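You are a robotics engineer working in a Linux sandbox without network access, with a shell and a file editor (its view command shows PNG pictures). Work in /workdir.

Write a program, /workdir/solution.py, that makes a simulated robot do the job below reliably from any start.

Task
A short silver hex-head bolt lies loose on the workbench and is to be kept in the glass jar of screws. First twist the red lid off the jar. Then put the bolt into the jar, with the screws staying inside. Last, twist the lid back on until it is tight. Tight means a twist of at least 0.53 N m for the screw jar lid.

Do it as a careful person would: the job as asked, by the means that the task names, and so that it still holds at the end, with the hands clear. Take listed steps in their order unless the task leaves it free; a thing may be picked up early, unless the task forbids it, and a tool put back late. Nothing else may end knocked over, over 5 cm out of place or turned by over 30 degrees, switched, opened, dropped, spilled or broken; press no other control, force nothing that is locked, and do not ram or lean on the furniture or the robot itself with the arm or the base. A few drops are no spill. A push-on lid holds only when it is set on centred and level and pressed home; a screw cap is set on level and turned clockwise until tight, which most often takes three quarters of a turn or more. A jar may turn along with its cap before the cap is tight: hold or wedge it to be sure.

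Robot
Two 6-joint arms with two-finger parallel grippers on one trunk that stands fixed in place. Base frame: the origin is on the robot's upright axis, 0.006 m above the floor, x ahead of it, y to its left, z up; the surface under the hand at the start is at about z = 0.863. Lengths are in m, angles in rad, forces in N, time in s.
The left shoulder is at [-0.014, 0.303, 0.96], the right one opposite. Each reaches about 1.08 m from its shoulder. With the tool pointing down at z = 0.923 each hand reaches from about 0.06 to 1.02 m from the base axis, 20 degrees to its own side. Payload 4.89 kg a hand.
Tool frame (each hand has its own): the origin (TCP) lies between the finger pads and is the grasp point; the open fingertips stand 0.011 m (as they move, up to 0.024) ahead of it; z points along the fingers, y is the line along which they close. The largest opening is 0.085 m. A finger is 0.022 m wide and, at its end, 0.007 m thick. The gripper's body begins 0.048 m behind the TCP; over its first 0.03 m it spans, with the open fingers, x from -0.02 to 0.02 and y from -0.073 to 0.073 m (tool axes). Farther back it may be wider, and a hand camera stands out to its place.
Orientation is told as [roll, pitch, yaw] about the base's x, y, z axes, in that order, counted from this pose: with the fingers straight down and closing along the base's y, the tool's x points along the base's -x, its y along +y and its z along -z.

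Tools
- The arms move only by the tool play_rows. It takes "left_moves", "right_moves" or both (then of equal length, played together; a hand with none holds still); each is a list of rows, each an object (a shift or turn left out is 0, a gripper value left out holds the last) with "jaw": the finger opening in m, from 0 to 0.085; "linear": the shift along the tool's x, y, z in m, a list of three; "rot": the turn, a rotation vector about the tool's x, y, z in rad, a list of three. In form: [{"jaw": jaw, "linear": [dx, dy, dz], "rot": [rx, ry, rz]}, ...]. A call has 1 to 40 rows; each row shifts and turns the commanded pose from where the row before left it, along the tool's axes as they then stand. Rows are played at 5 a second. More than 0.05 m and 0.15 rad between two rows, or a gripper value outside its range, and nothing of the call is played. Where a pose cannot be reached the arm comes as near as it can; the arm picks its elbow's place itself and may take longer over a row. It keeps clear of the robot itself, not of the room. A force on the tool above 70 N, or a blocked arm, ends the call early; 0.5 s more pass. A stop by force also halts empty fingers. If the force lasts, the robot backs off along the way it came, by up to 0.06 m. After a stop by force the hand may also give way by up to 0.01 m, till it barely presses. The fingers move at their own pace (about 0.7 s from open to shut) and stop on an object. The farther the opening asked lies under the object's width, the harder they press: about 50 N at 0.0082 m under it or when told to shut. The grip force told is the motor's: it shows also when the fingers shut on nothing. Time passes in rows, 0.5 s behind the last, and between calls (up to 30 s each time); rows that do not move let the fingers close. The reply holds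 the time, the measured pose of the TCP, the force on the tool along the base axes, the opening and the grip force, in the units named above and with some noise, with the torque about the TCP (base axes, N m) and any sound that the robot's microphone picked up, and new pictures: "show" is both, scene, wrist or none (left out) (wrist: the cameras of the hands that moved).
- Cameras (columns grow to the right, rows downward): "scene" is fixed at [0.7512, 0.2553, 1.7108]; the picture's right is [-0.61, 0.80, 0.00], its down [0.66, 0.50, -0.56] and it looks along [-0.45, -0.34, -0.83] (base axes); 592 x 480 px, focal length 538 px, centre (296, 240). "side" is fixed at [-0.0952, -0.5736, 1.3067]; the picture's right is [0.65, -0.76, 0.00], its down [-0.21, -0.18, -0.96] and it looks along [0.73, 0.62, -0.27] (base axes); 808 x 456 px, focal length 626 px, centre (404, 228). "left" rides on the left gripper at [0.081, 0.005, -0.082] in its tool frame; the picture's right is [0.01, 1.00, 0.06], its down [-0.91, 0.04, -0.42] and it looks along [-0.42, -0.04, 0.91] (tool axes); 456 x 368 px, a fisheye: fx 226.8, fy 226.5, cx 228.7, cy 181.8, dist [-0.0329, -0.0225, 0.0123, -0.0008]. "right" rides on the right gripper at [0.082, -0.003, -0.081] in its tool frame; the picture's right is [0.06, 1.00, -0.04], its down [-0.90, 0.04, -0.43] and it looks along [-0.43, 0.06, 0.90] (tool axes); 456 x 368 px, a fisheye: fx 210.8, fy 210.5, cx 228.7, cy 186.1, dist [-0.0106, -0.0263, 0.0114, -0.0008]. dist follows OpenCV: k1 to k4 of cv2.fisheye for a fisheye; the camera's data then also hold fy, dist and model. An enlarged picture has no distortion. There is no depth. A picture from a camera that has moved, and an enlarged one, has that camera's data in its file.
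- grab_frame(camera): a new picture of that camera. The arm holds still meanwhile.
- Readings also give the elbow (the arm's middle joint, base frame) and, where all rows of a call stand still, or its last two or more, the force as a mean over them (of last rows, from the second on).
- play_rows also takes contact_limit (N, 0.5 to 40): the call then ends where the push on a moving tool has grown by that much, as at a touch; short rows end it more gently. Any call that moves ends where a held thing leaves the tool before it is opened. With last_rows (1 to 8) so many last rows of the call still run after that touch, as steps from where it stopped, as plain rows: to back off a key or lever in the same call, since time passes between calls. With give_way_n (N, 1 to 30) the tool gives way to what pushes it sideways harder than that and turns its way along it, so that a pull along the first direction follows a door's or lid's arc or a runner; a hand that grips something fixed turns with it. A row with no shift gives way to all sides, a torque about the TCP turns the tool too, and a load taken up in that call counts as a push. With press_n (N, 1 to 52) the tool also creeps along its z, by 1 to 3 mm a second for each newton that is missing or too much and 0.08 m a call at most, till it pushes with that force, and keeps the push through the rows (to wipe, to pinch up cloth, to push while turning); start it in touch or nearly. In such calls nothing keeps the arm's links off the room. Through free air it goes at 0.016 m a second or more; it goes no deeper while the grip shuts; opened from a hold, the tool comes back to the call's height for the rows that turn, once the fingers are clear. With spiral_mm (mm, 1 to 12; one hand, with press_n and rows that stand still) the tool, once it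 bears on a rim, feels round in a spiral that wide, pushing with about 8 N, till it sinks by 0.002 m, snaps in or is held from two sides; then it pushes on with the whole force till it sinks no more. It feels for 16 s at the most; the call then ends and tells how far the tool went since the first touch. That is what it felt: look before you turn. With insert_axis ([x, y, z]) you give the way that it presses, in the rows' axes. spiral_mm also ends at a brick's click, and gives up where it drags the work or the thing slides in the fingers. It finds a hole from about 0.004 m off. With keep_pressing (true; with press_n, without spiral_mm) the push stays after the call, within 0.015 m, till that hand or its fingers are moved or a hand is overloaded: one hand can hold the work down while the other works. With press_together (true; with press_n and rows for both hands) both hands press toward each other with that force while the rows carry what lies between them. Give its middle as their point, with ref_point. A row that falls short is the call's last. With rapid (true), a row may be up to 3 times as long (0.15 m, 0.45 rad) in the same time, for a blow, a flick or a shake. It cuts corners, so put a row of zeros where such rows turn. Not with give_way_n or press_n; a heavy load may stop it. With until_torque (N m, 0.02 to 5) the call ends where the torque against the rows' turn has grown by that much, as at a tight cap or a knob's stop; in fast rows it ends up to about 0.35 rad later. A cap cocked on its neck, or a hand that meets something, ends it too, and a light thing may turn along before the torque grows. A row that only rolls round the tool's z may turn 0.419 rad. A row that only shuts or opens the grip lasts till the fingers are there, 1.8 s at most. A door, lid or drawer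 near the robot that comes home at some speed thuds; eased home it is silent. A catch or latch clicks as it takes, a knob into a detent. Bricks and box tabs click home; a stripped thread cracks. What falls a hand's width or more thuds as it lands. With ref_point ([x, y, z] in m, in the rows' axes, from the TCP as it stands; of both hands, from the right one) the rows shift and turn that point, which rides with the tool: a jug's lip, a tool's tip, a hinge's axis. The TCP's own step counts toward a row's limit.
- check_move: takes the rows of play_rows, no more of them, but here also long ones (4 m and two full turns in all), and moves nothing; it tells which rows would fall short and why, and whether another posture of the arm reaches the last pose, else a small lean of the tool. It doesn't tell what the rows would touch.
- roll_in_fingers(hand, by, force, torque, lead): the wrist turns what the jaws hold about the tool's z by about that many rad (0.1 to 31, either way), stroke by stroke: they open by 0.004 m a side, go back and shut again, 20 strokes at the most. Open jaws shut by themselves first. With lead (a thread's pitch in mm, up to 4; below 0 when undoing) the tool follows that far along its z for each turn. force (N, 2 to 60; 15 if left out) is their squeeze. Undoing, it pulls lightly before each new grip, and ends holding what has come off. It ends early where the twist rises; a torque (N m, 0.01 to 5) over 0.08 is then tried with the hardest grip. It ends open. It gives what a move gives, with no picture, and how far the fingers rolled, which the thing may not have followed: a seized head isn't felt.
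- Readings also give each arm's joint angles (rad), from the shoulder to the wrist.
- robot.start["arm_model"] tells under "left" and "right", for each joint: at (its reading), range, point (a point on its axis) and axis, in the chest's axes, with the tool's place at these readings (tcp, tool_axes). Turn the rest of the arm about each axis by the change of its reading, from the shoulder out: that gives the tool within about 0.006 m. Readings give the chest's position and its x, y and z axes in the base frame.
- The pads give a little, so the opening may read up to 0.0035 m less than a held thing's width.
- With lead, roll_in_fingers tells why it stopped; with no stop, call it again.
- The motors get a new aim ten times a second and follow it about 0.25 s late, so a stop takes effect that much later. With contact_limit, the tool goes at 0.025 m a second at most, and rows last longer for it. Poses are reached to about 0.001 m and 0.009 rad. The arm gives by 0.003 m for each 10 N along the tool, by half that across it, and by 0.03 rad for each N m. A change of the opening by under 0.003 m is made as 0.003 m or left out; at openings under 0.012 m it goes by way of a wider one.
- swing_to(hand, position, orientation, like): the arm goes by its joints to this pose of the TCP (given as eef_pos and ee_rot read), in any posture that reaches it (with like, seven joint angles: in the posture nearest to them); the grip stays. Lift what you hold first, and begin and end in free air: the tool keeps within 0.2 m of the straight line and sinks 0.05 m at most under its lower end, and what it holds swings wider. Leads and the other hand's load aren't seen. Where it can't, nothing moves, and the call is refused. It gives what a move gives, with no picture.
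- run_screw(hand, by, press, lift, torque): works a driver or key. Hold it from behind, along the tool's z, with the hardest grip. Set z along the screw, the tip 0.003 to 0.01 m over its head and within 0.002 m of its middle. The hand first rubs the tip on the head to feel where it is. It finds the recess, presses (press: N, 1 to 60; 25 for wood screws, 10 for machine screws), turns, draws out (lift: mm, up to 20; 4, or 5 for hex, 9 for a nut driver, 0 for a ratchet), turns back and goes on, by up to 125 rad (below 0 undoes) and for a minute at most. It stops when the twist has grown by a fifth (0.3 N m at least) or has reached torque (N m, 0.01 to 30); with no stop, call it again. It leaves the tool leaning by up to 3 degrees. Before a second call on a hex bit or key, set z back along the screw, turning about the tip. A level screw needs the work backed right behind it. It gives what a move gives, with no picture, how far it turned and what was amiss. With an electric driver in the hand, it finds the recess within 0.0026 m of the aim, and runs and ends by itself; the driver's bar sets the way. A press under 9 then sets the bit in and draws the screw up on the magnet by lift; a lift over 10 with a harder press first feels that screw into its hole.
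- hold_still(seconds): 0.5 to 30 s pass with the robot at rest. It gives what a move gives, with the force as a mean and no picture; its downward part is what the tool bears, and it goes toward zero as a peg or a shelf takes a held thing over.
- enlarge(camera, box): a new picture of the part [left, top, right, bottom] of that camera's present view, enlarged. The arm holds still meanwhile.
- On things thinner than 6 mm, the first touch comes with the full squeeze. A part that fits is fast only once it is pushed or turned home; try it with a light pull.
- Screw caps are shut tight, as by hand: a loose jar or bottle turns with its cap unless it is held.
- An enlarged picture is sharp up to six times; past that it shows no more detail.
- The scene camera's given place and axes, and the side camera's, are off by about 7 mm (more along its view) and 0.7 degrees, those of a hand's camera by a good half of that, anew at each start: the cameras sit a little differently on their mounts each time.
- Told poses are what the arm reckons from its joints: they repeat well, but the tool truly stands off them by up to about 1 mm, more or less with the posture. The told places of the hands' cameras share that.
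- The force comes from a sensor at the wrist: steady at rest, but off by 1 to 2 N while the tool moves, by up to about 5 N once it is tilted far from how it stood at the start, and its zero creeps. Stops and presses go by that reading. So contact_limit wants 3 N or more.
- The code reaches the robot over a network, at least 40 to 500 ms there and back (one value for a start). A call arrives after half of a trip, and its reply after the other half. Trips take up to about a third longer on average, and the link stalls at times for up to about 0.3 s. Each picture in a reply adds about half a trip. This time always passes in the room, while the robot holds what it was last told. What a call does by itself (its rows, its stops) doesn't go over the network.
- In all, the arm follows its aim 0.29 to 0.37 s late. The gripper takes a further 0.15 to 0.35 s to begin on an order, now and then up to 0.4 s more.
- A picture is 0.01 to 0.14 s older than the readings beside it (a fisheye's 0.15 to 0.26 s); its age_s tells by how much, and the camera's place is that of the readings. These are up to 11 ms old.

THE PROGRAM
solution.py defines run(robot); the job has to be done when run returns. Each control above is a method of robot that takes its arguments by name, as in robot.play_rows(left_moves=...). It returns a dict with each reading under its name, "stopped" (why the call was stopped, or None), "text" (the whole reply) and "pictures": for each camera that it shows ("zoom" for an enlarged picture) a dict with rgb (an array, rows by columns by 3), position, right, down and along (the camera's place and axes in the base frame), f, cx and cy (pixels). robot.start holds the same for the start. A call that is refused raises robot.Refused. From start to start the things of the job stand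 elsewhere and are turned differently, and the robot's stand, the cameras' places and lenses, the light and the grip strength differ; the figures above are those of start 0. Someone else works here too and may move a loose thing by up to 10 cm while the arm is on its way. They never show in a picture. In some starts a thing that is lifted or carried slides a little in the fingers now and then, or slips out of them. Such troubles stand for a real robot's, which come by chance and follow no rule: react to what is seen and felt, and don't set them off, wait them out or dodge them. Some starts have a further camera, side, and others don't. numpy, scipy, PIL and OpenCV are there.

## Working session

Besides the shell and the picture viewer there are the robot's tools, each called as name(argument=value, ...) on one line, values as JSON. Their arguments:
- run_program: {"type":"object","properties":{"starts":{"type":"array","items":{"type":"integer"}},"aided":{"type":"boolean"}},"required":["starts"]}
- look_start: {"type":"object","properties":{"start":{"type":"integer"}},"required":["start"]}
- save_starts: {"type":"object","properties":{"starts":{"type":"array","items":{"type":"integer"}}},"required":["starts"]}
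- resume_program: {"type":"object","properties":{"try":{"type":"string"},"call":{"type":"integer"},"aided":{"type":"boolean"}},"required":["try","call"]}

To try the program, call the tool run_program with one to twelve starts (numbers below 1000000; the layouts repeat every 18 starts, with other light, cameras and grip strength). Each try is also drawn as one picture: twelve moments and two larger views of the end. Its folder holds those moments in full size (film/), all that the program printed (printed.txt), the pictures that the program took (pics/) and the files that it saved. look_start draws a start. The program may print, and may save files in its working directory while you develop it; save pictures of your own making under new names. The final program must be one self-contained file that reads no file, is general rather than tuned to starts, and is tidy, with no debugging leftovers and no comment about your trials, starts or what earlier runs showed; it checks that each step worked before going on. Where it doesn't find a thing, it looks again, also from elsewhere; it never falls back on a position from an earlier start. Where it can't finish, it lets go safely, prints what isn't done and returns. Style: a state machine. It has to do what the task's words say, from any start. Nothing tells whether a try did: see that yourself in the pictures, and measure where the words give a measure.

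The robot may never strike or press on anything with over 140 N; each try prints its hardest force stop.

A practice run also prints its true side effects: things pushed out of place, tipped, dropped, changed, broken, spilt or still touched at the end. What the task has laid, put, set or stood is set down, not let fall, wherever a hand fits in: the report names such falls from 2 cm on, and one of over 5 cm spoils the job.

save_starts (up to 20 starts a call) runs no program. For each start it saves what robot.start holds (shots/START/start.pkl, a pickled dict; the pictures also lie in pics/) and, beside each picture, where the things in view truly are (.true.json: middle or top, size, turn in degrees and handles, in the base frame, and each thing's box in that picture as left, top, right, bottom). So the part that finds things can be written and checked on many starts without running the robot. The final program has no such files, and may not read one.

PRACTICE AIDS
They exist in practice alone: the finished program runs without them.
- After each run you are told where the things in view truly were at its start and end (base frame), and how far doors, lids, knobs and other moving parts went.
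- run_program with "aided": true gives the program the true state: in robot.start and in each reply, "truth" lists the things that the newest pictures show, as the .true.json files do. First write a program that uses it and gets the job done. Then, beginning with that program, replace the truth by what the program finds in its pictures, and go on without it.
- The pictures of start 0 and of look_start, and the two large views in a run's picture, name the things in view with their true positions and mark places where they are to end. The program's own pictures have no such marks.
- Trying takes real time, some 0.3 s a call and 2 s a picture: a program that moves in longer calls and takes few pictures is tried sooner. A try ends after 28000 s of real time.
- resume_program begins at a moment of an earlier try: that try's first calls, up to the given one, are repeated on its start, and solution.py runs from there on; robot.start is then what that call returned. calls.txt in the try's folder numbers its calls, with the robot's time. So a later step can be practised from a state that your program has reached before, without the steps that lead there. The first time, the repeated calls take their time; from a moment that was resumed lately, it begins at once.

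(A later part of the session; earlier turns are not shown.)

```bash
cd /workdir/dev && cat p2_vis.py
```

```text
# ---------------------------------------------------------------- seeing

class View:
    """A picture with its camera."""

    def __init__(self, name, data, correction=0.0):
        self.name, self.rgb = name, np.asarray(data["rgb"], np.uint8)
        self.correction = correction
        self.position = np.array(data["position"], float) + correction
        self.axes = np.array([data["right"], data["down"], data["along"]], float)
        self.focal = np.array([data["f"], data.get("fy", data["f"])], float)
        self.centre = np.array([data["cx"], data["cy"]], float)
        self.fisheye = [*data["dist"][::-1], 1.0] if data.get("model") == "fisheye" else None
        self.size = np.array(self.rgb.shape[1::-1])

    def project(self, points):
        d = (np.asarray(points, float) - self.position) @ self.axes.T
        if self.fisheye is None:
            scale = 1 / np.maximum(d[..., 2], 1e-3)
        else:
            r = np.maximum(np.hypot(d[..., 0], d[..., 1]), 1e-9)
            angle = np.arctan2(r, d[..., 2])
            scale = angle * np.polyval(self.fisheye, np.minimum(angle, 1.5) ** 2) / r
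        return self.centre + self.focal * d[..., :2] * scale[..., None]

    def rays(self, pixels):
        d = (np.asarray(pixels, float) - self.centre) / self.focal
        if self.fisheye is not None:
            angle = r = np.maximum(np.linalg.norm(d, axis=-1, keepdims=True), 1e-9)
            for _ in range(8):
                angle = r / np.polyval(self.fisheye, angle ** 2)
            d = d * np.tan(np.minimum(angle, 1.55)) / r
        d = np.concatenate([d, np.ones_like(d[..., :1])], -1) @ self.axes
        return d / np.linalg.norm(d, axis=-1, keepdims=True)

    def on_plane(self, pixels, z):
        d = self.rays(pixels)
        return self.position + d * (z - self.position[2]) / np.minimum(d[..., 2:], -1e-3)

    def shows(self, pixels, margin=2):
        inside = np.all((pixels >= margin) & (pixels <= self.size - 1 - margin), -1)
        if self.fisheye is not None:
            inside &= np.linalg.norm(pixels - self.centre, axis=-1) < self.size[0] / 2 - 8 - margin
        return inside

    def plan(self, middle, half, cell):
        """The level plane through middle as a map (rows along x, columns along y): colours, what is seen, places."""
        nx, ny = np.broadcast_to(np.round(np.asarray(half) / cell).astype(int), 2)
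        i, j = np.mgrid[-nx:nx + 1, -ny:ny + 1]
        places = middle + cell * np.dstack([i, j, 0 * i])
        pixels = self.project(places).astype(np.float32)
        rgb = cv2.remap(self.rgb, pixels[..., 0], pixels[..., 1], cv2.INTER_LINEAR, borderMode=cv2.BORDER_REPLICATE)
        return rgb, self.shows(pixels), places


def blur(image, sigma):
    return cv2.GaussianBlur(image.astype(np.float32), (0, 0), sigma)


def disc(radius):
    r = int(round(radius))
    return cv2.getStructuringElement(cv2.MORPH_ELLIPSE, (2 * r + 1, 2 * r + 1))


def wood_colour(view):
    """The usual colour of the bench in this picture."""
    u, v = np.mgrid[4:view.size[0]:8, 4:view.size[1]:8].reshape(2, -1)
    colours = view.rgb[v, u].astype(float) + 1
    near = np.all(np.abs(view.on_plane(np.c_[u, v], BENCH_Z)[:, :2] - AREA_MIDDLE) < 0.7 * AREA_HALF, axis=1)
    plain = (colours @ [1, -2, 1] < 0.2 * colours[:, 0]) & (colours[:, 1] > 0.6 * np.percentile(colours[:, 1], 80))
    return np.median(colours[plain & near if np.sum(plain & near) > 50 else plain], axis=0) if plain.any() else WOOD


def redness(rgb, wood):
    """Near 0 on wood and grey things, up to about 0.8 on the lid, whatever the colour of the light."""
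    balanced = blur(rgb, 0.9) * (WOOD / wood)
    return ((balanced @ [1, -2, 1]) / (balanced[..., 0] + 25)).astype(np.float32)


def lid_outline(top, axes=np.eye(3)):
    """Points on the lid's upper and lower edge; the third of the axes points up through it."""
    angles = np.arange(120) * math.pi / 60
    edge = top + LID_RADIUS * (np.outer(np.cos(angles), axes[:, 0]) + np.outer(np.sin(angles), axes[:, 1]))
    return np.vstack([edge, edge - LID_HEIGHT * axes[:, 2]])


def lid_shape(view, top):
    """The pixels that the level lid would cover."""
    hull = cv2.convexHull(view.project(lid_outline(top)).round().astype(np.int32))
    return cv2.fillConvexPoly(np.zeros(view.rgb.shape[:2], np.uint8), hull, 1) > 0


def lid_sightings(view, z):
    """Red patches of the lid's size and shape, as (weight, place of the top), if that is at height z."""
    red, found = redness(view.rgb, wood_colour(view)), []
    for level in (0.07, 0.12, 0.2, 0.35):
        mask = cv2.morphologyEx((red > level).astype(np.uint8), cv2.MORPH_OPEN, disc(2))
        count, labels, stats, centres = cv2.connectedComponentsWithStats(mask)
        for k in np.flatnonzero(stats[1:, cv2.CC_STAT_AREA] > 80) + 1:
            top = at_height(view.on_plane(centres[k], z - LID_HEIGHT / 2), z)
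            if np.any(np.abs(top[:2] - AREA_MIDDLE) > AREA_HALF):
                continue
            shape, patch = lid_shape(view, top), labels == k
            overlap = np.sum(patch & shape) / np.sum(patch | shape)
            if overlap > 0.5:
                found.append((overlap ** 4 * min(1.0, np.percentile(red[patch], 85) / 0.3), top))
    return [s for s in found if not any(t[0] > s[0] and np.linalg.norm(t[1] - s[1]) < 0.04 for t in found)]


def find_lid(views, z):
    """Roughly where the top of the red lid is, given its likely height; None if no picture shows it."""
    sightings = [s for view in views for s in lid_sightings(view, z)]
    groups = [[s for s in sightings if np.linalg.norm(s[1] - top) < 0.05] for _, top in sightings]
    best = max(groups, key=lambda group: sum(s[0] for s in group), default=[])
    if sum(s[0] for s in best) < 0.15:
        return None
    return np.average([s[1] for s in best], axis=0, weights=[s[0] for s in best])


def fit_circle(view, rough):
    """Middle of the red lid, or of the red ring on the jar's neck, seen from straight above; None if absent."""
    wood, cell = wood_colour(view), 0.001
    rgb, seen, places = view.plan(rough, 0.07, cell)
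    red = np.clip(redness(rgb, wood), 0, 0.3) * seen
    distance = np.hypot(*np.mgrid[-42:43, -42:43]) * cell
    best = (-1.0, None, None)
    for radius in LID_RADIUS * np.arange(0.88, 1.13, 0.03):
        inner, outer = (np.float32(abs(distance - radius - shift) < 0.0012) for shift in (-0.0014, 0.003))
        score = cv2.filter2D(red.astype(np.float32), -1, inner / inner.sum() - outer / outer.sum(), borderType=cv2.BORDER_CONSTANT)
        if score.max() > best[0]:
            best = (score.max(), places.reshape(-1, 3)[np.argmax(score)], radius)
    _, middle, radius = best
    spokes = np.array([heading(a) for a in np.arange(90) * 2 * math.pi / 90])
    radii = radius + np.arange(-0.003, 0.003, 0.0001)
    pixels = view.project(middle + spokes[:, None] * radii[:, None])
    profiles = map_coordinates(redness(view.rgb, wood), [pixels[..., 1], pixels[..., 0]], order=1, mode="nearest")
    drop = profiles[:, :-8] - profiles[:, 8:]
    edge = (middle + spokes * radii[4 + np.argmax(drop, axis=1), None])[drop.max(axis=1) > 0.03]
    if len(edge) < 50:
        return None
    fit = least_squares(lambda c: apart(edge, c) - c[2], [*middle[:2], radius], loss="cauchy", f_scale=0.0003, x_scale=0.001)
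    return at_height(fit.x, rough[2]) if np.sum(abs(fit.fun) < 0.0006) >= 50 else None


def lid_from_the_side(view, expected):
    """Where the lid is, by the bearings of its two sides in a level view; None if it isn't about there."""
    mask = cv2.morphologyEx(np.uint8(redness(view.rgb, wood_colour(view)) > 0.3), cv2.MORPH_OPEN, disc(3))
    labels = cv2.connectedComponents(mask)[1]
    there = labels[lid_shape(view, expected)]
    if np.count_nonzero(there) <= 0.15 * len(there):
        return None
    rays = view.rays(np.argwhere(labels == np.argmax(np.bincount(there[there > 0])))[:, ::-1])
    right, left = np.percentile(np.arctan2(rays[:, 1], rays[:, 0]), [0.2, 99.8])
    return at_height(view.position + heading((left + right) / 2) * LID_RADIUS / math.sin((left - right) / 2), expected[2])


def lid_in_fingers(view, p, R):
    """The gripped lid's top in the tool's axes and its tilt about the tool's y, by its outline; None if that is hidden."""
    red = redness(view.rgb, WOOD)
    pixel = np.linalg.norm(view.position - p) / view.focal[0]
    mask = cv2.morphologyEx(np.uint8(red > 0.55 * np.percentile(red, 88)), cv2.MORPH_OPEN, disc(0.007 / pixel))
    contours = cv2.findContours(mask, cv2.RETR_EXTERNAL, cv2.CHAIN_APPROX_NONE)[0]
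    if not contours:
        return None
    rough = max(contours, key=cv2.contourArea)[::4, 0]
    spokes = rough[:, None] + (rough - rough.mean(0))[:, None] * np.linspace(-0.1, 0.1, 61)[:, None]
    drops = -np.gradient(map_coordinates(red, [spokes[..., 1], spokes[..., 0]], order=3, mode="nearest"), axis=1)
    ways = np.array([heading(a)[:2] for a in np.arange(120) * math.pi / 60]).T
    extents = spokes[np.arange(len(rough)), np.argmax(drops, axis=1)] @ ways

    def misses(v):
        outline = lid_outline(p + R @ v[:3], R @ turn([0, v[3], 0]) @ DOWN)
        return np.max(extents - np.max(view.project(outline) @ ways, axis=0), axis=1) * pixel

    pose = [0, 0, LID_GRIP, 0]
    for scale in (0.003, 0.001, 0.0003):
        pose = least_squares(misses, pose, loss="cauchy", f_scale=scale, x_scale=[0.001, 0.001, 0.001, 0.03]).x
    note('inhand', pose, np.mean(abs(misses(pose)) < 0.0006))  # DEV
    return pose if np.mean(abs(misses(pose)) < 0.0006) > 0.6 else None


def bar(length, width, angle, cell, size, shift=(0.0, 0.0)):
    """A soft-edged rectangle about the middle of a small map."""
    i, j = np.mgrid[-size:size + 1, -size:size + 1] * cell - np.reshape(shift[:2], (2, 1, 1))
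    along, across = i * math.cos(angle) + j * math.sin(angle), j * math.cos(angle) - i * math.sin(angle)
    return (np.clip((length / 2 - abs(along)) / cell + 0.5, 0, 1) * np.clip((width / 2 - abs(across)) / cell + 0.5, 0, 1)).astype(np.float32)


def plan_without_lid(view, middle, half, cell):
    """Like View.plan, with everything red painted over in the colour of the bench."""
    rgb, seen, places = view.plan(middle, half, cell)
    wood = wood_colour(view)
    rgb[cv2.dilate(np.uint8(redness(rgb, wood) > 0.25), disc(0.0012 / cell)) > 0] = np.minimum(wood, 255)
    return rgb, seen, places


def steel_map(rgb, cell):
    """How much greyer than the wood round it each cell of a map is, and how much it differs at all."""
    wood = cv2.medianBlur(rgb, int(0.06 / cell) | 1)
    change = np.log((blur(rgb, 0.7) + 12) / (wood + 12.0))
    greyer = change[..., 2] - change[..., 0]
    return greyer.astype(np.float32), np.abs(change.mean(-1)).astype(np.float32)


def bolt_candidates(views, bench, possible, count=6):
    """Of the possible places, those that show something like a small grey bar on plain wood, the likeliest first."""
    cell, total = 0.002, 0.0
    for view in views:
        rgb, seen, places = plan_without_lid(view, at_height(AREA_MIDDLE, bench + SHANK / 2), AREA_HALF, cell)
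        greyer, shade = steel_map(rgb, cell)
        odd = np.minimum(np.maximum(greyer, 0) + 0.35 * shade, 0.35)
        busy = np.minimum(np.abs(greyer) + 0.35 * shade, 0.35)
        score = 0.0
        for angle in np.arange(12) * math.pi / 12:
            inner = bar(BOLT_LENGTH - 0.004, SHANK, angle, cell, 24)
            around = bar(BOLT_LENGTH + 0.036, 0.046, angle, cell, 24) - bar(BOLT_LENGTH + 0.016, 0.026, angle, cell, 24)
            score = np.maximum(score, cv2.filter2D(odd, -1, inner / inner.sum()) - 2 * cv2.filter2D(busy, -1, around / around.sum()))
        total = total + blur(cv2.dilate(score * seen, disc(0.010 / cell)), 0.004 / cell)
    total, found = total * possible(places), []
    for _ in range(count):
        k = np.unravel_index(np.argmax(total), total.shape)
        found.append(places[k])
        total[np.linalg.norm(places - places[k], axis=-1) < 0.04] = 0
    return found


def thread_stripes(view, bolt):
    """The contrast of the fine, even stripes that a thread makes along the shank."""
    along, step = heading(bolt[3]), 0.0002
    lines = bolt[:3] + np.outer(np.arange(-0.014, 0.016, step), along) + np.arange(-3, 4)[:, None, None] * 0.001 * np.cross(UP, along)
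    pixels = view.project(lines)
    light = map_coordinates(np.log(view.rgb.mean(-1) + 12), [pixels[..., 1], pixels[..., 0]], order=1, mode="nearest")
    taper = np.hanning(light.shape[1])
    spectrum = abs(np.fft.rfft((light - light.mean(1, keepdims=True)) * taper, 512)).mean(0) / taper.sum()
    per_mm = np.fft.rfftfreq(512, step * 1000)
    band = spectrum[(per_mm > 0.28) & (per_mm < 0.62)]
    return band.max() - 2 * np.median(band)


def match_bolt(view, rough):
    """The best match for the bolt near a place, lying or standing: how alike it is, up to about 1, and the bolt."""
    cell, size = 0.0008, 42
    fine, _, _ = plan_without_lid(view, rough, 0.072, cell / 2)
    rgb, seen, places = plan_without_lid(view, rough, 0.072, cell)
    greyer, shade = steel_map(rgb, cell)
    light = np.log(fine.mean(-1) + 12)
    glitter = blur(abs(blur(light, 0.7) - blur(light, 2.5)), 1.5)[::2, ::2]
    steel = np.float32(np.clip((greyer + 0.15 * shade + glitter) / 0.25, 0, 1) * seen)

    def likeness(part, outline, angle, shift=np.zeros(2)):
        length, width, head = outline
        at_head = shift - heading(angle)[:2] * (length - head) / 2
        shape = np.maximum(bar(length, width, angle, cell, size, shift), bar(head, HEAD, angle, cell, size, at_head))
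        window = bar(length + 0.014, HEAD + 0.009, angle, cell, size, shift)
        shape = (shape - shape.sum() / window.sum()) * window
        match, total, squares = (cv2.matchTemplate(a, k, cv2.TM_CCORR) for a, k in ((part, shape), (part, window), (part ** 2, window)))
        return match / np.linalg.norm(shape) / np.sqrt(np.maximum(squares - total ** 2 / window.sum(), 0) + 0.01 * window.sum())

    def best(outline, angles):
        scores = np.array([likeness(steel, outline, angle) for angle in angles])
        n, i, j = np.unravel_index(np.argmax(scores), scores.shape)
        part = steel[i:i + 2 * size + 1, j:j + 2 * size + 1]
        fit = minimize(lambda v: -likeness(part, outline, angles[n] + 0.06 * v[2], v[:2] * cell).item(), np.zeros(3),
                       method="Nelder-Mead", options={"initial_simplex": np.eye(4, 3), "xatol": 0.05, "fatol": 1e-3})
        return -fit.fun, np.array([*(places[i + size, j + size, :2] + fit.x[:2] * cell), rough[2], wrap(angles[n] + 0.06 * fit.x[2])])

    lying = best((BOLT_LENGTH, SHANK, HEAD_LENGTH), np.arange(48) * math.pi / 24)
    foot, height = lying[1][:2], view.position[2] - rough[2]
    nearer = height / (height - BOLT_LENGTH + SHANK / 2)
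    for _ in range(3):
        slant = (foot - view.position[:2]) * (nearer - 1)
        length = min(np.linalg.norm(slant) + HEAD, BOLT_LENGTH)
        score, middle = best((length, SHANK * nearer ** 0.7, HEAD - 0.002), [math.atan2(slant[1], slant[0])])
        foot = middle[:2] - slant / 2
    smooth = 1 - np.clip(thread_stripes(view, lying[1]) / 0.008, 0, 1)
    around = np.log(rgb[abs(apart(places, middle) - 0.04) < 0.008] + 12.0)
    mottled = np.std(around[:, 0] - around[:, 2])
    note('boltfit', lying[0], smooth, score, mottled)  # DEV
    standing = np.array([*foot, rough[2], math.nan])
    return max((lying[0] + 0.08 - 0.2 * smooth, lying[1]), (score - 0.06 - 0.8 * mottled, standing), key=lambda m: m[0])


def fit_bolt(view, rough):
    likeness, bolt = match_bolt(view, rough)
    return bolt if likeness >= 0.66 else None


def jar_contents(view, ring):
    """A map of the open jar that is dark over the thin screws and light over anything broad."""
    cell = 0.0004
    light = np.log(view.plan(ring - UP * (RING_TOP - SCREWS_TOP), 0.034, cell)[0].mean(-1) + 12)
    inside = np.hypot(*np.indices(light.shape) - len(light) // 2) * cell < 0.031
    broad = cv2.erode(blur(light, 1.5), disc(0.002 / cell))
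    return (broad - np.median(broad[inside])) * inside


def bolt_was_added(before, after):
    """Whether a broad bar now lies where only screws could be seen before."""
    bars = [bar(0.024, 0.004, angle, 0.0004, 32) for angle in np.arange(18) * math.pi / 18]
    lighter = max(cv2.filter2D(after - before, -1, b / b.sum()).max() for b in bars)
    note('added', lighter)  # DEV
    return lighter > 0.35


class BenchMap:
    """Where the bench top is, and how far each place on it is from the things that lie about."""

    CELL = 0.004
    MIDDLE, HALF = np.array([0.56, 0.0]), np.array([0.36, 0.64])

    def __init__(self, views, bench, jar, bolt):
        middle, steps, plain = at_height(self.MIDDLE, bench), [], []
        for view in views:
            rgb, seen, places = view.plan(middle, self.HALF, self.CELL)
            shade = np.log(blur(rgb, 1.0) + 20)
            steps.append((np.linalg.norm(np.gradient(shade, axis=0), axis=-1), seen))
            plain.append(seen & self.bare(rgb, wood_colour(view)))
        self.places = places[..., :2]
        self.inward, self.edge = self.front_edge(steps, [jar[:2], bolt[:2]])
        beyond = self.depth(self.places) < 0.025
        own = (np.linalg.norm(self.places - jar[:2], axis=-1) < 0.052) | (np.linalg.norm(self.places - bolt[:2], axis=-1) < 0.04)
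        free = np.any([cv2.morphologyEx((p | beyond | own).astype(np.uint8), cv2.MORPH_OPEN, disc(0.036 / self.CELL)) for p in plain], axis=0)
        self.gap = cv2.distanceTransform(cv2.medianBlur(free.astype(np.uint8), 5), cv2.DIST_L2, 5) * self.CELL

    @staticmethod
    def bare(rgb, wood):
        """Cells of the bench's colour with no outline in them; scratches and soft stains don't count."""
        change = np.log((cv2.medianBlur(rgb, 5) + 20.0) / (wood + 20))
        slope = np.linalg.norm(np.gradient(blur(change, 0.8), axis=(0, 1)), axis=(0, -1))
        return (slope < 0.075) & (np.abs(change[..., 0] - change[..., 2]) < 0.25) & (change.mean(-1) > -0.55)

    def front_edge(self, steps, on_bench):
        """The long straight outline in front of things known to be on the bench: its inward normal and offset."""
        best = (-1.0, None, None)
        offsets, along = np.arange(0.24, 0.66, self.CELL), np.arange(-0.45, 0.45, 0.01)
        for angle in np.arange(-0.45, 0.45, 0.01):
            inward = heading(angle)[:2]
            i, j = self.index(offsets[:, None, None] * inward + along[:, None] * [-inward[1], inward[0]])
            score = 0.0
            for step, seen in steps:
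                strength = np.sum(np.minimum(step, 0.1)[i, j] * seen[i, j], axis=1) / (seen[i, j].sum(axis=1) + 15)
                score = score + maximum_filter1d(strength, 5) + 0.2 * strength
            score = score * (offsets < np.min(np.dot(on_bench, inward)))
            if score.max() > best[0]:
                best = (score.max(), inward, offsets[np.argmax(score)])
        return best[1:]

    def index(self, points):
        cells = np.round((np.asarray(points)[..., :2] - self.places[0, 0]) / self.CELL).astype(int)
        return tuple(np.moveaxis(np.clip(cells, 0, np.array(self.places.shape[:2]) - 1), -1, 0))

    def depth(self, points):
        """How far behind the front edge the points are."""
        return np.asarray(points)[..., :2] @ self.inward - self.edge

    def room(self, points):
        """How far the points are from other things, seen from above."""
        return self.gap[self.index(points)]
```

```bash
cd /workdir/dev && cat p3_hand.py
```

```text
# ---------------------------------------------------------------- moving

class Hand:
    """One arm with its gripper and camera. It keeps track of the commanded pose, p and R."""

    def __init__(self, robot, readings, side):
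        self.robot, self.readings, self.side = robot, readings, side
        self.outward = 1.0 if side == "left" else -1.0
        self.kinematics = Kinematics(readings["arm_model"][side], np.array(readings["chest position"]), readings["chest axes"])
        self.p, self.R = self.measured()
        self.camera = self.R.T @ (np.array(readings["pictures"][side]["position"]) - self.p)
        self.camera_error = np.zeros(3)
        self.calibrated = False
        self.flip = 1
        self.load, self.load_width, self.load_balls = None, 0.0, []

    def read(self, name):
        return np.array(self.readings[f"{self.side}_{name}"], float)

    def measured(self):
        return self.read("eef_pos"), Rotation.from_euler("xyz", self.read("ee_rot")).as_matrix() @ DOWN

    @property
    def joints(self):
        return self.read("joint angles")

    @property
    def width(self):
        return float(self.read("gripper_width"))

    def holds(self, width, tolerance):
        return abs(self.width - width) < tolerance and self.read("grasp_force") > 10

    def solve(self, p, R, flip=None):
        """Joint readings for a pose that keeps off the joints' ends and the singular postures, or None."""
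        q = self.kinematics.inverse(p, R, flip or self.flip)
        if q is None or q[3] < 0.3 or abs(math.sin(q[5])) < 0.35:
            return None
        spare = np.delete(np.minimum(q - self.kinematics.range[:, 0], self.kinematics.range[:, 1] - q), 2)
        return q if spare.min() > 0.04 else None

    def raised(self, p, R, z):
        """A place over p at least z high, drawn in toward the shoulder if the reach needs it, and its joint readings or None."""
        inward = unit((self.kinematics.point[0] - p) * [1, 1, 0])
        for drawn_in in np.arange(0.0, 0.2, 0.02):
            place = at_height(p + drawn_in * inward, max(z, p[2]))
            q = self.kinematics.inverse(place, R, self.flip)
            if q is not None and q[3] > 0.25:
                return place, q
        return p, None

    def balls(self, q, jaw):
        """The hand, what it carries and the arm as balls (x, y, z, radius)."""
        points, p, R = self.kinematics.forward(q)
        finger = np.array([[0, jaw / 2 + 0.005, 0.008, 0.012], [0, jaw / 2 + 0.008, -0.012, 0.014],
                           [0, jaw / 2 + 0.016, -0.030, 0.018], [0, 0.15 * jaw + 0.04, -0.050, 0.017],
                           [0, 0.08 * jaw + 0.05, -0.070, 0.017], [0, 0.015, -0.068, 0.024]])
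        body = [[-0.04, 0, -0.102, 0.026], [self.camera[0], 0, self.camera[2] - 0.016, 0.021],
                [0, 0, -0.12, 0.043], [0, 0, -0.16, 0.043], [0, 0, -0.20, 0.045], [0, 0, -0.25, 0.055]]
        hand = np.array([*body, *finger, *(finger * [1, -1, 1, 1]), *(self.load_balls if self.load else [])])
        hand[:, :3] = p + hand[:, :3] @ R.T
        inboard = (points[1] - points[0]) * [1, 1, 0]
        links = [(points[4], points[5], 3, 0.058), (points[3], points[4], 9, 0.05), (points[3], points[3] + inboard, 3, 0.075),
                 (points[1], points[3] + inboard, 7, 0.065)]
        return np.vstack([hand] + [np.c_[np.linspace(a, b, n), np.full(n, radius)] for a, b, n, radius in links])

    def follow(self, poses, jaw=None, settle=0, **options):
        """Play one row for each pose. False if the hand didn't get to the last one."""
        poses = list(poses) + [poses[-1]] * settle
        for first in range(0, len(poses), 40):
            part = [(self.p, self.R)] + poses[first:first + 40]
            rows = [{"linear": (R.T @ (p1 - p)).tolist(), "rot": turn_between(R, R1).tolist()}
                    for (p, R), (p1, R1) in zip(part, part[1:])]
            if jaw is not None:
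                rows[0]["jaw"] = float(jaw)
            reply = self.robot.play_rows(**{f"{self.side}_moves": rows}, **options)
            self.readings.update(reply)
            if not reply["stopped"] and np.linalg.norm(self.read("eef_pos") - part[-1][0]) > 0.004: note('!lag', self.read("eef_pos") - part[-1][0])  # DEV
            fell_short = reply["stopped"] or np.linalg.norm(self.read("eef_pos") - part[-1][0]) > 0.012
            self.p, self.R = self.stopping_place(part, rows) if fell_short else part[-1]
            if self.load and not self.holds(self.load_width, 0.006):
                raise Slipped(self.load)
            if fell_short:
                return False
        return True

    def stopping_place(self, poses, rows):
        """After a stop the commanded pose lies on the rows' way, as far along as the tool got."""
        here, axes = self.measured()
        way = [(p + R @ row["linear"] * s, R @ turn(np.multiply(row["rot"], s)))
               for (p, R), row in zip(poses, rows) for s in np.linspace(0, 1, 11)]
        misses = [np.linalg.norm(p - here) + 0.1 * np.linalg.norm(R - axes) for p, R in way]
        return way[np.argmin(misses)] if min(misses) < 0.008 else (here, axes)

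    def line_to(self, p, R, step):
        rotation = turn_between(self.R, R)
        count = max(1, math.ceil(np.linalg.norm(p - self.p) / step), math.ceil(np.linalg.norm(rotation) / 0.14))
        return [(self.p + (p - self.p) * s, self.R @ turn(rotation * s)) for s in np.arange(1, count + 1) / count]

    def move(self, p, R=None, step=0.03, **options):
        return self.follow(self.line_to(p, self.R if R is None else R, step), **options)

    def feel(self, p, limit=4.0):
        """Move gently; False if something is in the way."""
        return self.move(p, step=0.004, contact_limit=limit)

    def touch_down(self, lowest):
        """Sink slowly until something is touched; False if nothing is down to that height."""
        return not self.move(at_height(self.p, lowest), step=0.0015, contact_limit=3.0)

    def feel_round(self):
        """Bearing lightly on a rim, feel round in a spiral for the place where the load sinks."""
        self.follow([(self.p, self.R)], settle=2, press_n=6.0, spiral_mm=6.0, insert_axis=(-UP @ self.R).tolist())
        self.p, self.R = self.measured()

    def rise(self, by, **options):
        return self.move(self.p + UP * by, step=0.015, **options)

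    def catch_up(self):
        """Go on from the measured pose if it differs from the commanded one; True if it did."""
        here, axes = self.measured()
        off = np.linalg.norm(here - self.p) > 0.001 or np.linalg.norm(turn_between(axes, self.R)) > 0.008
        if off:
            self.p, self.R = here, axes
        return off

    def true_up(self, p, R):
        """At rest in free air near a pose, take out what is still missing."""
        self.p, self.R = p, R
        if self.catch_up():
            self.move(p, R, settle=2)

    def twist(self, angle, step, **options):
        """Turn clockwise about the tool's z, following the jar's thread."""
        parts = np.linspace(0, angle, math.ceil(abs(angle) / step) + 1)[1:]
        return self.follow([(self.p - UP * THREAD_LEAD * a, self.R @ turn([0, 0, a])) for a in parts], **options)

    def room_to_twist(self, sense, q=None):
        """How far the last joint lets the tool turn clockwise (sense 1) or the other way (sense -1)."""
        k = self.kinematics
        roll = (self.joints if q is None else q)[6]
        return k.range[6, 1] - roll if sense * (k.axis[6] @ k.tool[:, 2]) > 0 else roll - k.range[6, 0]

    def set_jaw(self, opening):
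        self.load = None
        self.follow([(self.p, self.R)], jaw=opening, settle=2)

    def ease_open(self):
        """Take the squeeze off by degrees, so that what was held stays where it stands, and open wide."""
        if self.read("grasp_force") > 10:
            for opening in self.width + np.array([-0.004, -0.0005, 0.003, 0.006]):
                self.set_jaw(min(opening, 0.085))
        self.set_jaw(0.085)

    def carry(self, thing, balls):
        self.load, self.load_width = thing, self.width
        self.load_balls = np.c_[(balls[:, :3] - self.p) @ self.R, balls[:, 3]]

    def swing(self, p, R, flip):
        """Go to a pose by the joints, which can also turn the wrist over."""
        q = self.kinematics.inverse(p, R, flip)
        orientation = Rotation.from_matrix(R @ DOWN).as_euler("xyz").tolist()
        self.readings.update(self.robot.swing_to(hand=self.side, position=p.tolist(), orientation=orientation, like=q.tolist()))
        self.p, self.R, self.flip = p, R, flip
        self.follow([(p, R)])
        self.true_up(p, R)

    def picture(self):
        data = self.robot.grab_frame(camera=self.side)["pictures"][self.side]
        return View(self.side, data, self.R @ self.camera_error)
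```

```bash
cd /workdir/dev && sed -n 1,420p p4_job.py
```

```text
# ---------------------------------------------------------------- the workplace

class Workplace:
    """What is known of the bench and the things on it, and how the hands look and get about there."""

    YAWS = np.arange(36) * math.pi / 18

    def __init__(self, robot):
        self.robot = robot
        readings = dict(robot.start)
        self.hands = [Hand(robot, readings, side) for side in ("left", "right")]
        self.worker, self.holder = self.hands
        self.bench = BENCH_Z
        self.map = None
        self.jar = None       # the middle of its foot
        self.lid = None       # the middle of its top, while it lies on the bench
        self.bolt = None      # while it is on the bench
        self.no_bolt_at = []  # places where a close look didn't show it
        self.bearing = None   # along which the holder points at the jar

    # -- keeping clear

    def over_jar(self, height, shift=0.0):
        return at_height(self.jar, self.bench + height) + shift

    def obstacles(self, hand):
        """Balls for the other arm and the jar."""
        other = self.holder if hand is self.worker else self.worker
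        balls = list(other.balls(other.joints, other.width))
        if self.jar is not None:
            balls += [[*self.over_jar(z), JAR_RADIUS + 0.002] for z in (0.015, 0.04, 0.06)]
            balls += [[*self.over_jar(0.09, 0.02 * heading(a)), 0.015] for a in self.YAWS[::4]]
        return np.array(balls)

    def loose_balls(self):
        """Balls for those of the bolt and the lid that are on the bench."""
        return np.vstack([balls(thing) for balls, thing in ((bolt_balls, self.bolt), (lid_balls, self.lid)) if thing is not None])

    def under_holder(self, balls):
        over = self.holder.balls(self.holder.joints, self.holder.width)
        over = over[over[:, 2] < self.bench + 0.2]
        return len(over) > 0 and gap_between(balls * [1, 1, 0, 1], over * [1, 1, 0, 1]) < 0.004

    def crowding(self, balls):
        """How far the balls reach into other things on the bench, or toward the wall and the room's sides."""
        worst = np.max(abs(balls[:, 1]) + balls[:, 3]) - 0.60
        if self.map is not None:
            low = balls[balls[:, 2] - balls[:, 3] < self.bench + 0.08]
            worst = max(worst, np.max(self.map.depth(balls) + balls[:, 3]) - 0.40, *(low[:, 3] - self.map.room(low)))
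        return max(worst, 0.0)

    def best_pose(self, hand, poses, jaw, cost, least_gap=0.012):
        """Of the poses that the hand can come down to past the jar and the other arm, the roomiest and cheapest."""
        others, rated = self.obstacles(hand), []
        for p, R in poses:
            q = hand.solve(p, R)
            if q is not None:
                balls = hand.balls(q, jaw)
                gap = min(gap_between(balls + [0, 0, up, 0], others) for up in np.linspace(0, 0.13, 11))
                if gap >= least_gap:
                    rated.append((cost(q, balls) + 100 * self.crowding(balls) - 60 * min(gap, 0.04), p, R))
        best = min(rated, key=lambda r: r[0], default=[math.inf])
        return best[1:] if best[0] < math.inf else None

    @staticmethod
    def least_turn(hand):
        return lambda q, balls: 0.3 * abs(q[6] - hand.joints[6])

    def route(self, hand, p, R, z):
        """Poses up to the height z, across and down to p; the tool turns the way that its joints allow."""
        (a, qa), (b, qb) = hand.raised(hand.p, hand.R, z), hand.raised(p, R, z)
        if qa is None or qb is None:
            return None
        shares = np.linspace(0, 1, 17)
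        axes = [hand.kinematics.forward(qa + (qb - qa) * s)[2] for s in shares]
        rate = 16 * max(np.linalg.norm(turn_between(u, v)) for u, v in zip(axes, axes[1:]))
        step = 0.025 if hand.load else 0.04
        count = max(1, math.ceil(rate / 0.14), math.ceil(np.linalg.norm(b - a) / step))
        across = [(a + (b - a) * s, hand.kinematics.forward(qa + (qb - qa) * s)[2]) for s in np.arange(1, count) / count]
        up = [(x, hand.R) for x in np.linspace(hand.p, a, math.ceil(np.linalg.norm(a - hand.p) / step) + 1)[1:]]
        down = [(x, R) for x in np.linspace(b, p, math.ceil(np.linalg.norm(b - p) / step) + 1)]
        return up + across + down

    def travel(self, hand, p, R, jaw=None):
        """Bring a hand to a pose by the lowest route that is clear."""
        if jaw is not None and jaw < hand.width - 0.012:
            hand.set_jaw(jaw)
        hand.catch_up()
        others, opening, rated = self.obstacles(hand), jaw or hand.width, []
        for height in (0.05, 0.09, 0.14, 0.18, 0.23, 0.28, 0.34):
            poses = self.route(hand, p, R, self.bench + height)
            postures = [hand.kinematics.inverse(*pose, hand.flip) for pose in poses or []]
            if poses and all(q is not None for q in postures):
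                balls = np.array([hand.balls(q, opening) for q in postures])
                lowest = np.min(balls[..., 2] - balls[..., 3], axis=1)
                balls = balls.reshape(-1, 4)
                gap = gap_between(balls, others)
                if gap > 0 and lowest.min() >= min(self.bench, lowest[0], lowest[-1]):
                    rated.append((height + 20 * self.crowding(balls) - 20 * min(gap, 0.02), poses))
        if not rated:
            raise Stuck(f"the {hand.side} hand has no clear way")
        hand.follow(min(rated, key=lambda r: r[0])[1], jaw=jaw, settle=2)
        if hand.readings["stopped"] or np.linalg.norm(hand.p - p) > 0.04:
            raise Stuck(f"the {hand.side} arm was stopped on its way")
        hand.true_up(p, R)

    def rest_pose(self, hand):
        places = [np.array([0.36, hand.outward * y, self.bench + 0.33]) for y in (0.30, 0.35, 0.40, 0.45)]
        return next((p for p in places if self.jar is None or apart(p, self.jar) > 0.33), places[-1]), tool_axes(0.0)

    # -- looking

    def pictures(self, hands):
        return [View("scene", self.robot.grab_frame(camera="scene")["pictures"]["scene"])] + [hand.picture() for hand in hands]

    def enlarged(self, view, place, half=0.06):
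        pixels = view.project([place + half * heading(a) for a in self.YAWS])
        box = np.clip([pixels.min(0), pixels.max(0)], 0, view.size).round().astype(int)
        data = self.robot.enlarge(camera=view.name, box=box.ravel().tolist())["pictures"]["zoom"]
        return View(view.name, data, view.correction)

    def search(self, hands, find):
        """Apply find to new pictures, from where the hands are and then from elsewhere over the bench."""
        found = find(self.pictures(hands))
        for x, y in ((0.52, 0.28), (0.60, 0.05), (0.50, -0.12), (0.66, 0.34), (0.38, 0.32)):
            for hand in hands:
                if found is None:
                    place = np.array([x, hand.outward * y, self.bench + 0.28])
                    pose = self.best_pose(hand, [(place, tool_axes(a)) for a in self.YAWS], 0.085, lambda q, _: abs(q[6]), 0.04)
                    if pose:
                        self.travel(hand, *pose, jaw=0.085)
                        found = find(self.pictures(hands))
        return found

    def spot_bolt(self, views):
        """Check the likely places in enlarged pictures; gives the first clear match for the bolt, else the best fair one."""
        if self.map is None:
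            places = bolt_candidates(views, self.bench, lambda places: True)
        else:
            places = bolt_candidates(views, self.bench, lambda places: abs(self.map.depth(places) - 0.19) < 0.18)
            places += [self.over_jar(SHANK / 2, 0.062 * heading(a)) for a in self.YAWS[::6]]
        fair = [(0.68, None)]
        for place in places:
            seeing = [view for view in views if view.shows(view.project(place), 8)]
            seeing.sort(key=lambda view: -view.focal[0] * (view.position - place)[2] ** 3 / np.sum((view.position - place) ** 2) ** 2)
            for view in seeing[:2]:
                likeness, bolt = match_bolt(self.enlarged(view, place), place)
                likeness -= 0.08 * any(apart(bolt, empty) < 0.02 for empty in self.no_bolt_at)
                if likeness > 0.78 and not stands(bolt):
                    return bolt
                fair.append((likeness, bolt))
        return max(fair, key=lambda match: match[0])[1]

    def look_poses(self, hand, place):
        """Poses that have the hand's camera straight above a place."""
        return [(at_height(place - R @ hand.camera, place[2] + LOOK_HEIGHT), R) for R in map(tool_axes, self.YAWS)]

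    def measure(self, hand, fit, place, cost=None):
        """Look straight down on a thing. Gives what fit makes of it, or None, and the picture."""
        for _ in range(3):
            poses = self.look_poses(hand, place[:3])
            choices = (self.best_pose(hand, [(p + UP * extra, R) for p, R in poses], hand.width, cost or self.least_turn(hand))
                       for extra in (0.0, 0.06, 0.12))
            pose = next(filter(None, choices), None)
            if pose is None:
                raise Stuck(f"the {hand.side} hand can't get its camera over the place")
            self.travel(hand, *pose)
            view = self.enlarged(hand.picture(), place[:3])
            found = fit(view, place[:3])
            note('measured', fit.__name__, found)  # DEV
            if found is None or apart(found, place) < 0.015:
                return found, view
            place = found
        return None, view

    def calibrate(self, hand, top):
        """Measure the lid with the hand turned three ways; the differences tell how its camera truly sits."""
        hand.camera_error, rows, seen = np.zeros(3), [], []
        for roll in np.array([1.8, 0.0, -1.8]) * np.sign(hand.joints[6] or 1.0):
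            top, _ = self.measure(hand, fit_circle, top, lambda q, _: 3 * abs(q[6] - roll))
            if top is None:
                return None
            rows.append(np.c_[np.eye(2), -hand.R[:2, :2]])
            seen.append(top[:2])
        rows, seen = np.vstack(rows), np.concatenate(seen)
        fit = np.linalg.solve(rows.T @ rows + np.diag([0, 0, 0.01, 0.01]), rows.T @ seen)
        note('calibrated', fit, rows @ fit - seen)  # DEV
        if np.max(abs(rows @ fit - seen)) > 0.002 or np.linalg.norm(fit[2:]) > 0.016:
            return None
        hand.camera_error, hand.calibrated = np.array([*fit[2:], 0.0]), True
        return at_height(fit, top[2])

    # -- choosing grips and places

    def hold_pose(self, bearing, back=0.0, up=0.0):
        """The holder's pose with its fingers round the jar, pointing along bearing, camera on top."""
        p = self.over_jar(HOLD_HEIGHT + up) - (0.002 + back) * heading(bearing)
        return p, tool_axes(bearing + math.pi, math.pi / 2 - HOLD_DIP)

    def hold_bearings(self):
        """Bearings on which the holder can come at the jar, the best first."""
        hand, loose, rated = self.holder, self.loose_balls(), []
        usual = -0.4 * hand.outward if self.bearing is None else self.bearing
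        for bearing in -hand.outward * np.arange(-0.7, 1.3, 0.05):
            way = [hand.solve(*self.hold_pose(bearing, *offset), -1) for offset in ((0, 0), (HOLD_STANDOFF, 0), (HOLD_STANDOFF, 0.19))]
            if any(q is None for q in way):
                continue
            balls = np.vstack([hand.balls(q, 0.085) for q in way[:2]])
            cost = abs(bearing - usual) + 40 * self.crowding(balls) - 60 * min(gap_between(balls, loose), 0.055)
            cost += max(6 * max(q[3] - 2.55, 0) + 4 * max(0.7 - abs(math.sin(q[5])), 0) for q in way)
            rated.append((cost, bearing))
        return [bearing for _, bearing in sorted(rated)]

    def worker_reaches_jar(self, shift=0.0):
        poses = self.look_poses(self.worker, self.over_jar(LID_TOP, shift))[::3]
        return np.mean([self.worker.solve(*pose) is not None for pose in poses]) > 0.65

    def slide_is_free(self, shift):
        """Whether the holder can slide the jar by shift without meeting anything."""
        hand, gaps = self.holder, []
        for share in np.linspace(0, 1, 7):
            q = hand.solve(hand.p + shift * share, hand.R)
            if q is None:
                return False
            balls = np.vstack([hand.balls(q, hand.width), [*self.over_jar(0.01, shift * share), JAR_RADIUS]])
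            gaps.append([min(gap_between(balls, self.loose_balls()), 0.03), -self.crowding(balls + [0, 0, 0, 0.01])])
        return np.all(np.array(gaps) >= np.array(gaps[0]) - 1e-4)

    def free_slide(self):
        """The shortest slide along the bench's front strip that leaves the jar off the bolt and in the worker's reach, or None."""
        deepest = max(self.map.depth(self.jar), 0.12)
        for distance in np.arange(0.03, 0.36, 0.02):
            for shift in (distance * heading(a) for a in self.YAWS):
                if 0.07 <= self.map.depth(self.jar + shift) <= deepest and apart(self.jar + shift, self.bolt) > 0.1:
                    if self.worker_reaches_jar(shift) and self.slide_is_free(shift):
                        return shift
        return None

    def lid_pose(self, top, lean=0.0, least_gap=0.004):
        """The worker's pose for taking or leaving the lid on the bench, with a free view of it if that can be."""
        hand, others = self.worker, self.obstacles(self.worker)

        def cost(q, balls):
            _, p, R = hand.kinematics.forward(q)
            sight = np.array([[*(p + R @ hand.camera * 0.6), 0.015]])
            off_bolt = 0.01 if self.bolt is None else min(gap_between(balls, bolt_balls(self.bolt)), 0.01)
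            return -0.3 * hand.room_to_twist(1, q) - 100 * min(gap_between(sight, others), 0.02) - 300 * off_bolt

        poses = [(top + UP * (LID_GRIP + FINGER_HALF_WIDTH * lean), tool_axes(a, lean)) for a in self.YAWS]
        return None if self.under_holder(lid_balls(top)) else self.best_pose(hand, poses, LID_OPEN, cost, least_gap)

    def low_pose(self, place, yaw, lean, width=SHANK):
        """The pose in which the fingers, closed to that width, just reach the bench on both sides of a place."""
        R = tool_axes(yaw, lean)
        p = place - R @ [-FINGER_HALF_WIDTH * lean / BOLT_LEAN, 0, fingertip(width)]
        return at_height(p, self.bench + FINGER_HALF_WIDTH * math.sin(lean) + fingertip(width) * math.cos(lean)), R

    def bolt_grip(self, bolt):
        """The worker's pose for lifting the bolt as it is, and the width gripped; None if there is no room.

        Close to the jar the hand leans away from it, or takes the bolt by its two ends.
        """
        middle = bolt[:3]
        if stands(bolt):
            tips = at_height(middle, self.bench + BOLT_LENGTH - BOLT_GRIP)
            ways = [(SHANK, [(tips + UP * FINGERTIP, tool_axes(a)) for a in self.YAWS])]
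        else:
            holds = ((SHANK, middle + 0.004 * heading(bolt[3]), bolt[3]), (BOLT_LENGTH, middle, bolt[3] + math.pi / 2))
            ways = [(width, [self.low_pose(place, yaw + a, lean, width) for a in (0, math.pi)])
                    for width, place, yaw in holds for lean in (0.0, 0.3, 0.6, 0.8)]

        def cost(q, balls):
            return abs(q[6] - self.worker.joints[6]) / 3 if self.off_lid(balls, bolt) else math.inf

        for width, poses in ways:
            pose = self.best_pose(self.worker, poses, width + PLAY, cost, 0.003)
            if pose and not self.under_holder(bolt_balls(bolt)):
                return pose, width
        return None

    def slanted_grip(self, bolt, least_gap=0.01):
        """Like bolt_grip, but taking the lying bolt's tip at a slant, so that it will hang head down from the upright hand."""
        if stands(bolt):
            return None

        def cost(q, balls):
            low = balls[balls[:, 2] - balls[:, 3] < self.bench + 0.08]
            in_front = np.max(self.map.depth(low)) < max(0.18, self.map.depth(bolt) + 0.02)
            return 0.0 if in_front and self.off_lid(balls, bolt) and self.crowding(balls) == 0 else math.inf

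        poses = [self.low_pose(bolt[:3] + 0.012 * heading(bolt[3]), bolt[3], BOLT_LEAN)]
        pose = self.best_pose(self.worker, poses, SHANK + PLAY, cost, least_gap)
        return pose and (pose, SHANK)

    def off_lid(self, balls, bolt):
        """Whether the balls keep off the parked lid, unless the bolt itself has landed on that."""
        return apart(bolt, self.lid) < LID_RADIUS or gap_between(balls, np.array([[*(self.lid - UP * 0.04), 0.05]])) > 0

    def free_places(self, near, avoid):
        """Bare places on the bench's front strip in reach, the best first.

        They keep away from the jar, the holder and one more thing, and if they can from the way between that and the jar.
        """
        places = self.map.places[::4, ::4].reshape(-1, 2)
        depth = self.map.depth(places)
        cost = apart(places, near) + 2 * abs(depth - 0.11) + 8 * np.maximum(0.08 - self.map.room(places), 0)
        fit = (depth > 0.075) & (depth < 0.19) & (self.map.room(places) > 0.045)
        fit &= apart(places, self.worker.kinematics.point[0]) < 0.78
        for thing in [self.jar, self.jar - 0.1 * heading(self.bearing)] + ([] if avoid is None else [avoid]):
            fit &= apart(places, thing) > 0.11
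        if avoid is not None:
            cost += 5 * np.maximum(0.08 - cdist(places, np.linspace(self.jar[:2], avoid[:2], 30)).min(axis=1), 0)
        return [at_height(p, self.bench) for p in places[fit][np.argsort(cost[fit])]]

    def parking_pose(self):
        for place in self.free_places(self.jar, self.bolt):
            pose = self.lid_pose(place + UP * LID_HEIGHT, least_gap=0.025)
            if pose:
                return pose
        raise Stuck("there is no free place to set things down")

    def laying_pose(self, grip, width):
        """Where to bring the grip so that the bolt lies well for the slanted one, and how it then lies."""
        for place in self.free_places(self.bolt, self.lid)[:240:4]:
            for angle in sorted(wrap(self.YAWS[::2]), key=abs):
                spin = turn(UP * angle)
                pose = (place + spin @ (grip[0] - at_height(self.bolt, self.bench)), spin @ grip[1])
                bolt = np.array([*place[:2], self.bolt[2], self.bolt[3] + angle])
                if self.best_pose(self.worker, [pose], width + PLAY, lambda q, _: 0.0):
                    if all(self.slanted_grip(bolt + [0, 0, 0, error], 0.025) for error in (0, -0.15, 0.15)):
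                        return pose, bolt
        raise Stuck("there is no free place to take the bolt afresh")

    def twisting_axes(self, sense):
        """Tool axes over the jar that leave the wrist nearly a full turn in that sense."""
        hand, p = self.worker, self.over_jar(LID_TOP + LID_GRIP)
        reached = [R for R in map(tool_axes, self.YAWS) if hand.solve(p, R) is not None]
        if not reached:
            raise Stuck("the jar's lid is out of reach")
        return min(reached, key=lambda R: abs(hand.room_to_twist(-sense, hand.solve(p, R)) - 0.3))


# ---------------------------------------------------------------- the state machine

class Job(Workplace):
    """Each state does one step, checks it and returns the next state."""

    MOST_VISITS, MOST_SLIPS = 10, 20

    def __init__(self, robot):
        super().__init__(robot)
        self.holder_at_jar = False
        self.slid = np.zeros(3)   # how far the jar has been slid from its place
        self.screws_alone = None  # how the open jar looks without the bolt
        self.bolt_let_go = False
        self.lid_as_taken = None  # how the lid sat in the fingers before it was lifted
        self.turned = 0.0         # how far the lid has been screwed on
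        self.opened = self.bolt_inside = self.tight = False

    def run(self):
        state, visits, slips = self.survey, Counter(), 0
        try:
            while state:
                visits[state.__name__] += 1
                note('STATE', state.__name__)  # DEV
                if slips > self.MOST_SLIPS and state != self.recover:
                    raise Stuck("things keep slipping from the fingers")
                if visits[state.__name__] > self.MOST_VISITS:
                    raise Stuck(f"the step '{state.__name__.replace('_', ' ')}' keeps failing")
                try:
                    state = state()
                except Slipped:
                    state, visits, slips = self.recover, Counter(), slips + 1
            print("Done: the bolt is in the jar and the lid is tight.")
        except Exception as trouble:
            note('!TROUBLE', traceback.format_exc()[-700:])  # DEV
            self.give_up(trouble)

    def survey(self):
        """Find the jar and the bolt, map the bench and share out the work."""
        views = []

        def find(pictures):
            views.extend(pictures)
            top = find_lid(pictures, self.bench + LID_TOP)
            self.jar = self.jar if top is None else at_height(top, self.bench)
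            self.bolt = self.spot_bolt(pictures) if self.bolt is None else self.bolt
            return None if self.jar is None or self.bolt is None else True

        self.jar = self.bolt = self.map = self.bearing = None
        if not self.search(self.hands, find):
            raise Stuck(f"the {'jar' if self.jar is None else 'bolt'} wasn't found")
        self.map = BenchMap(views, self.bench, self.jar, self.bolt)
        self.worker, self.holder = sorted(self.hands, key=lambda hand: (
            apart(self.bolt, hand.kinematics.point[0]) > 0.82, hand.outward * (self.jar[1] - self.bolt[1])))
        note('survey', self.jar, self.bolt, self.worker.side, self.map.edge, self.map.inward)  # DEV
        self.rest_worker()
        return self.measure_jar

    def measure_jar(self):
        """Take the jar's place with the holder's camera and its height with the holder's fingertips."""
        hand = self.holder
        top = self.calibrate(hand, self.over_jar(LID_TOP))
        if top is None:
            return self.start_over
        self.jar = at_height(top, self.bench)
        self.travel(hand, top + UP * (FINGERTIP + 0.035), hand.R, jaw=0.016)
        touched = hand.touch_down(top[2] + FINGERTIP - 0.03)
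        bench = hand.read("eef_pos")[2] - FINGERTIP - LID_TOP
        hand.rise(0.1, jaw=0.085)
        if not touched or abs(bench - BENCH_Z) > 0.028:
            return self.start_over
        self.bench = bench
        self.bolt[2] = bench + SHANK / 2
        note('bench', bench)  # DEV
        return self.hold_jar

    def start_over(self):
        """The jar isn't where it was: clear the view and look afresh."""
        self.rest_holder()
```

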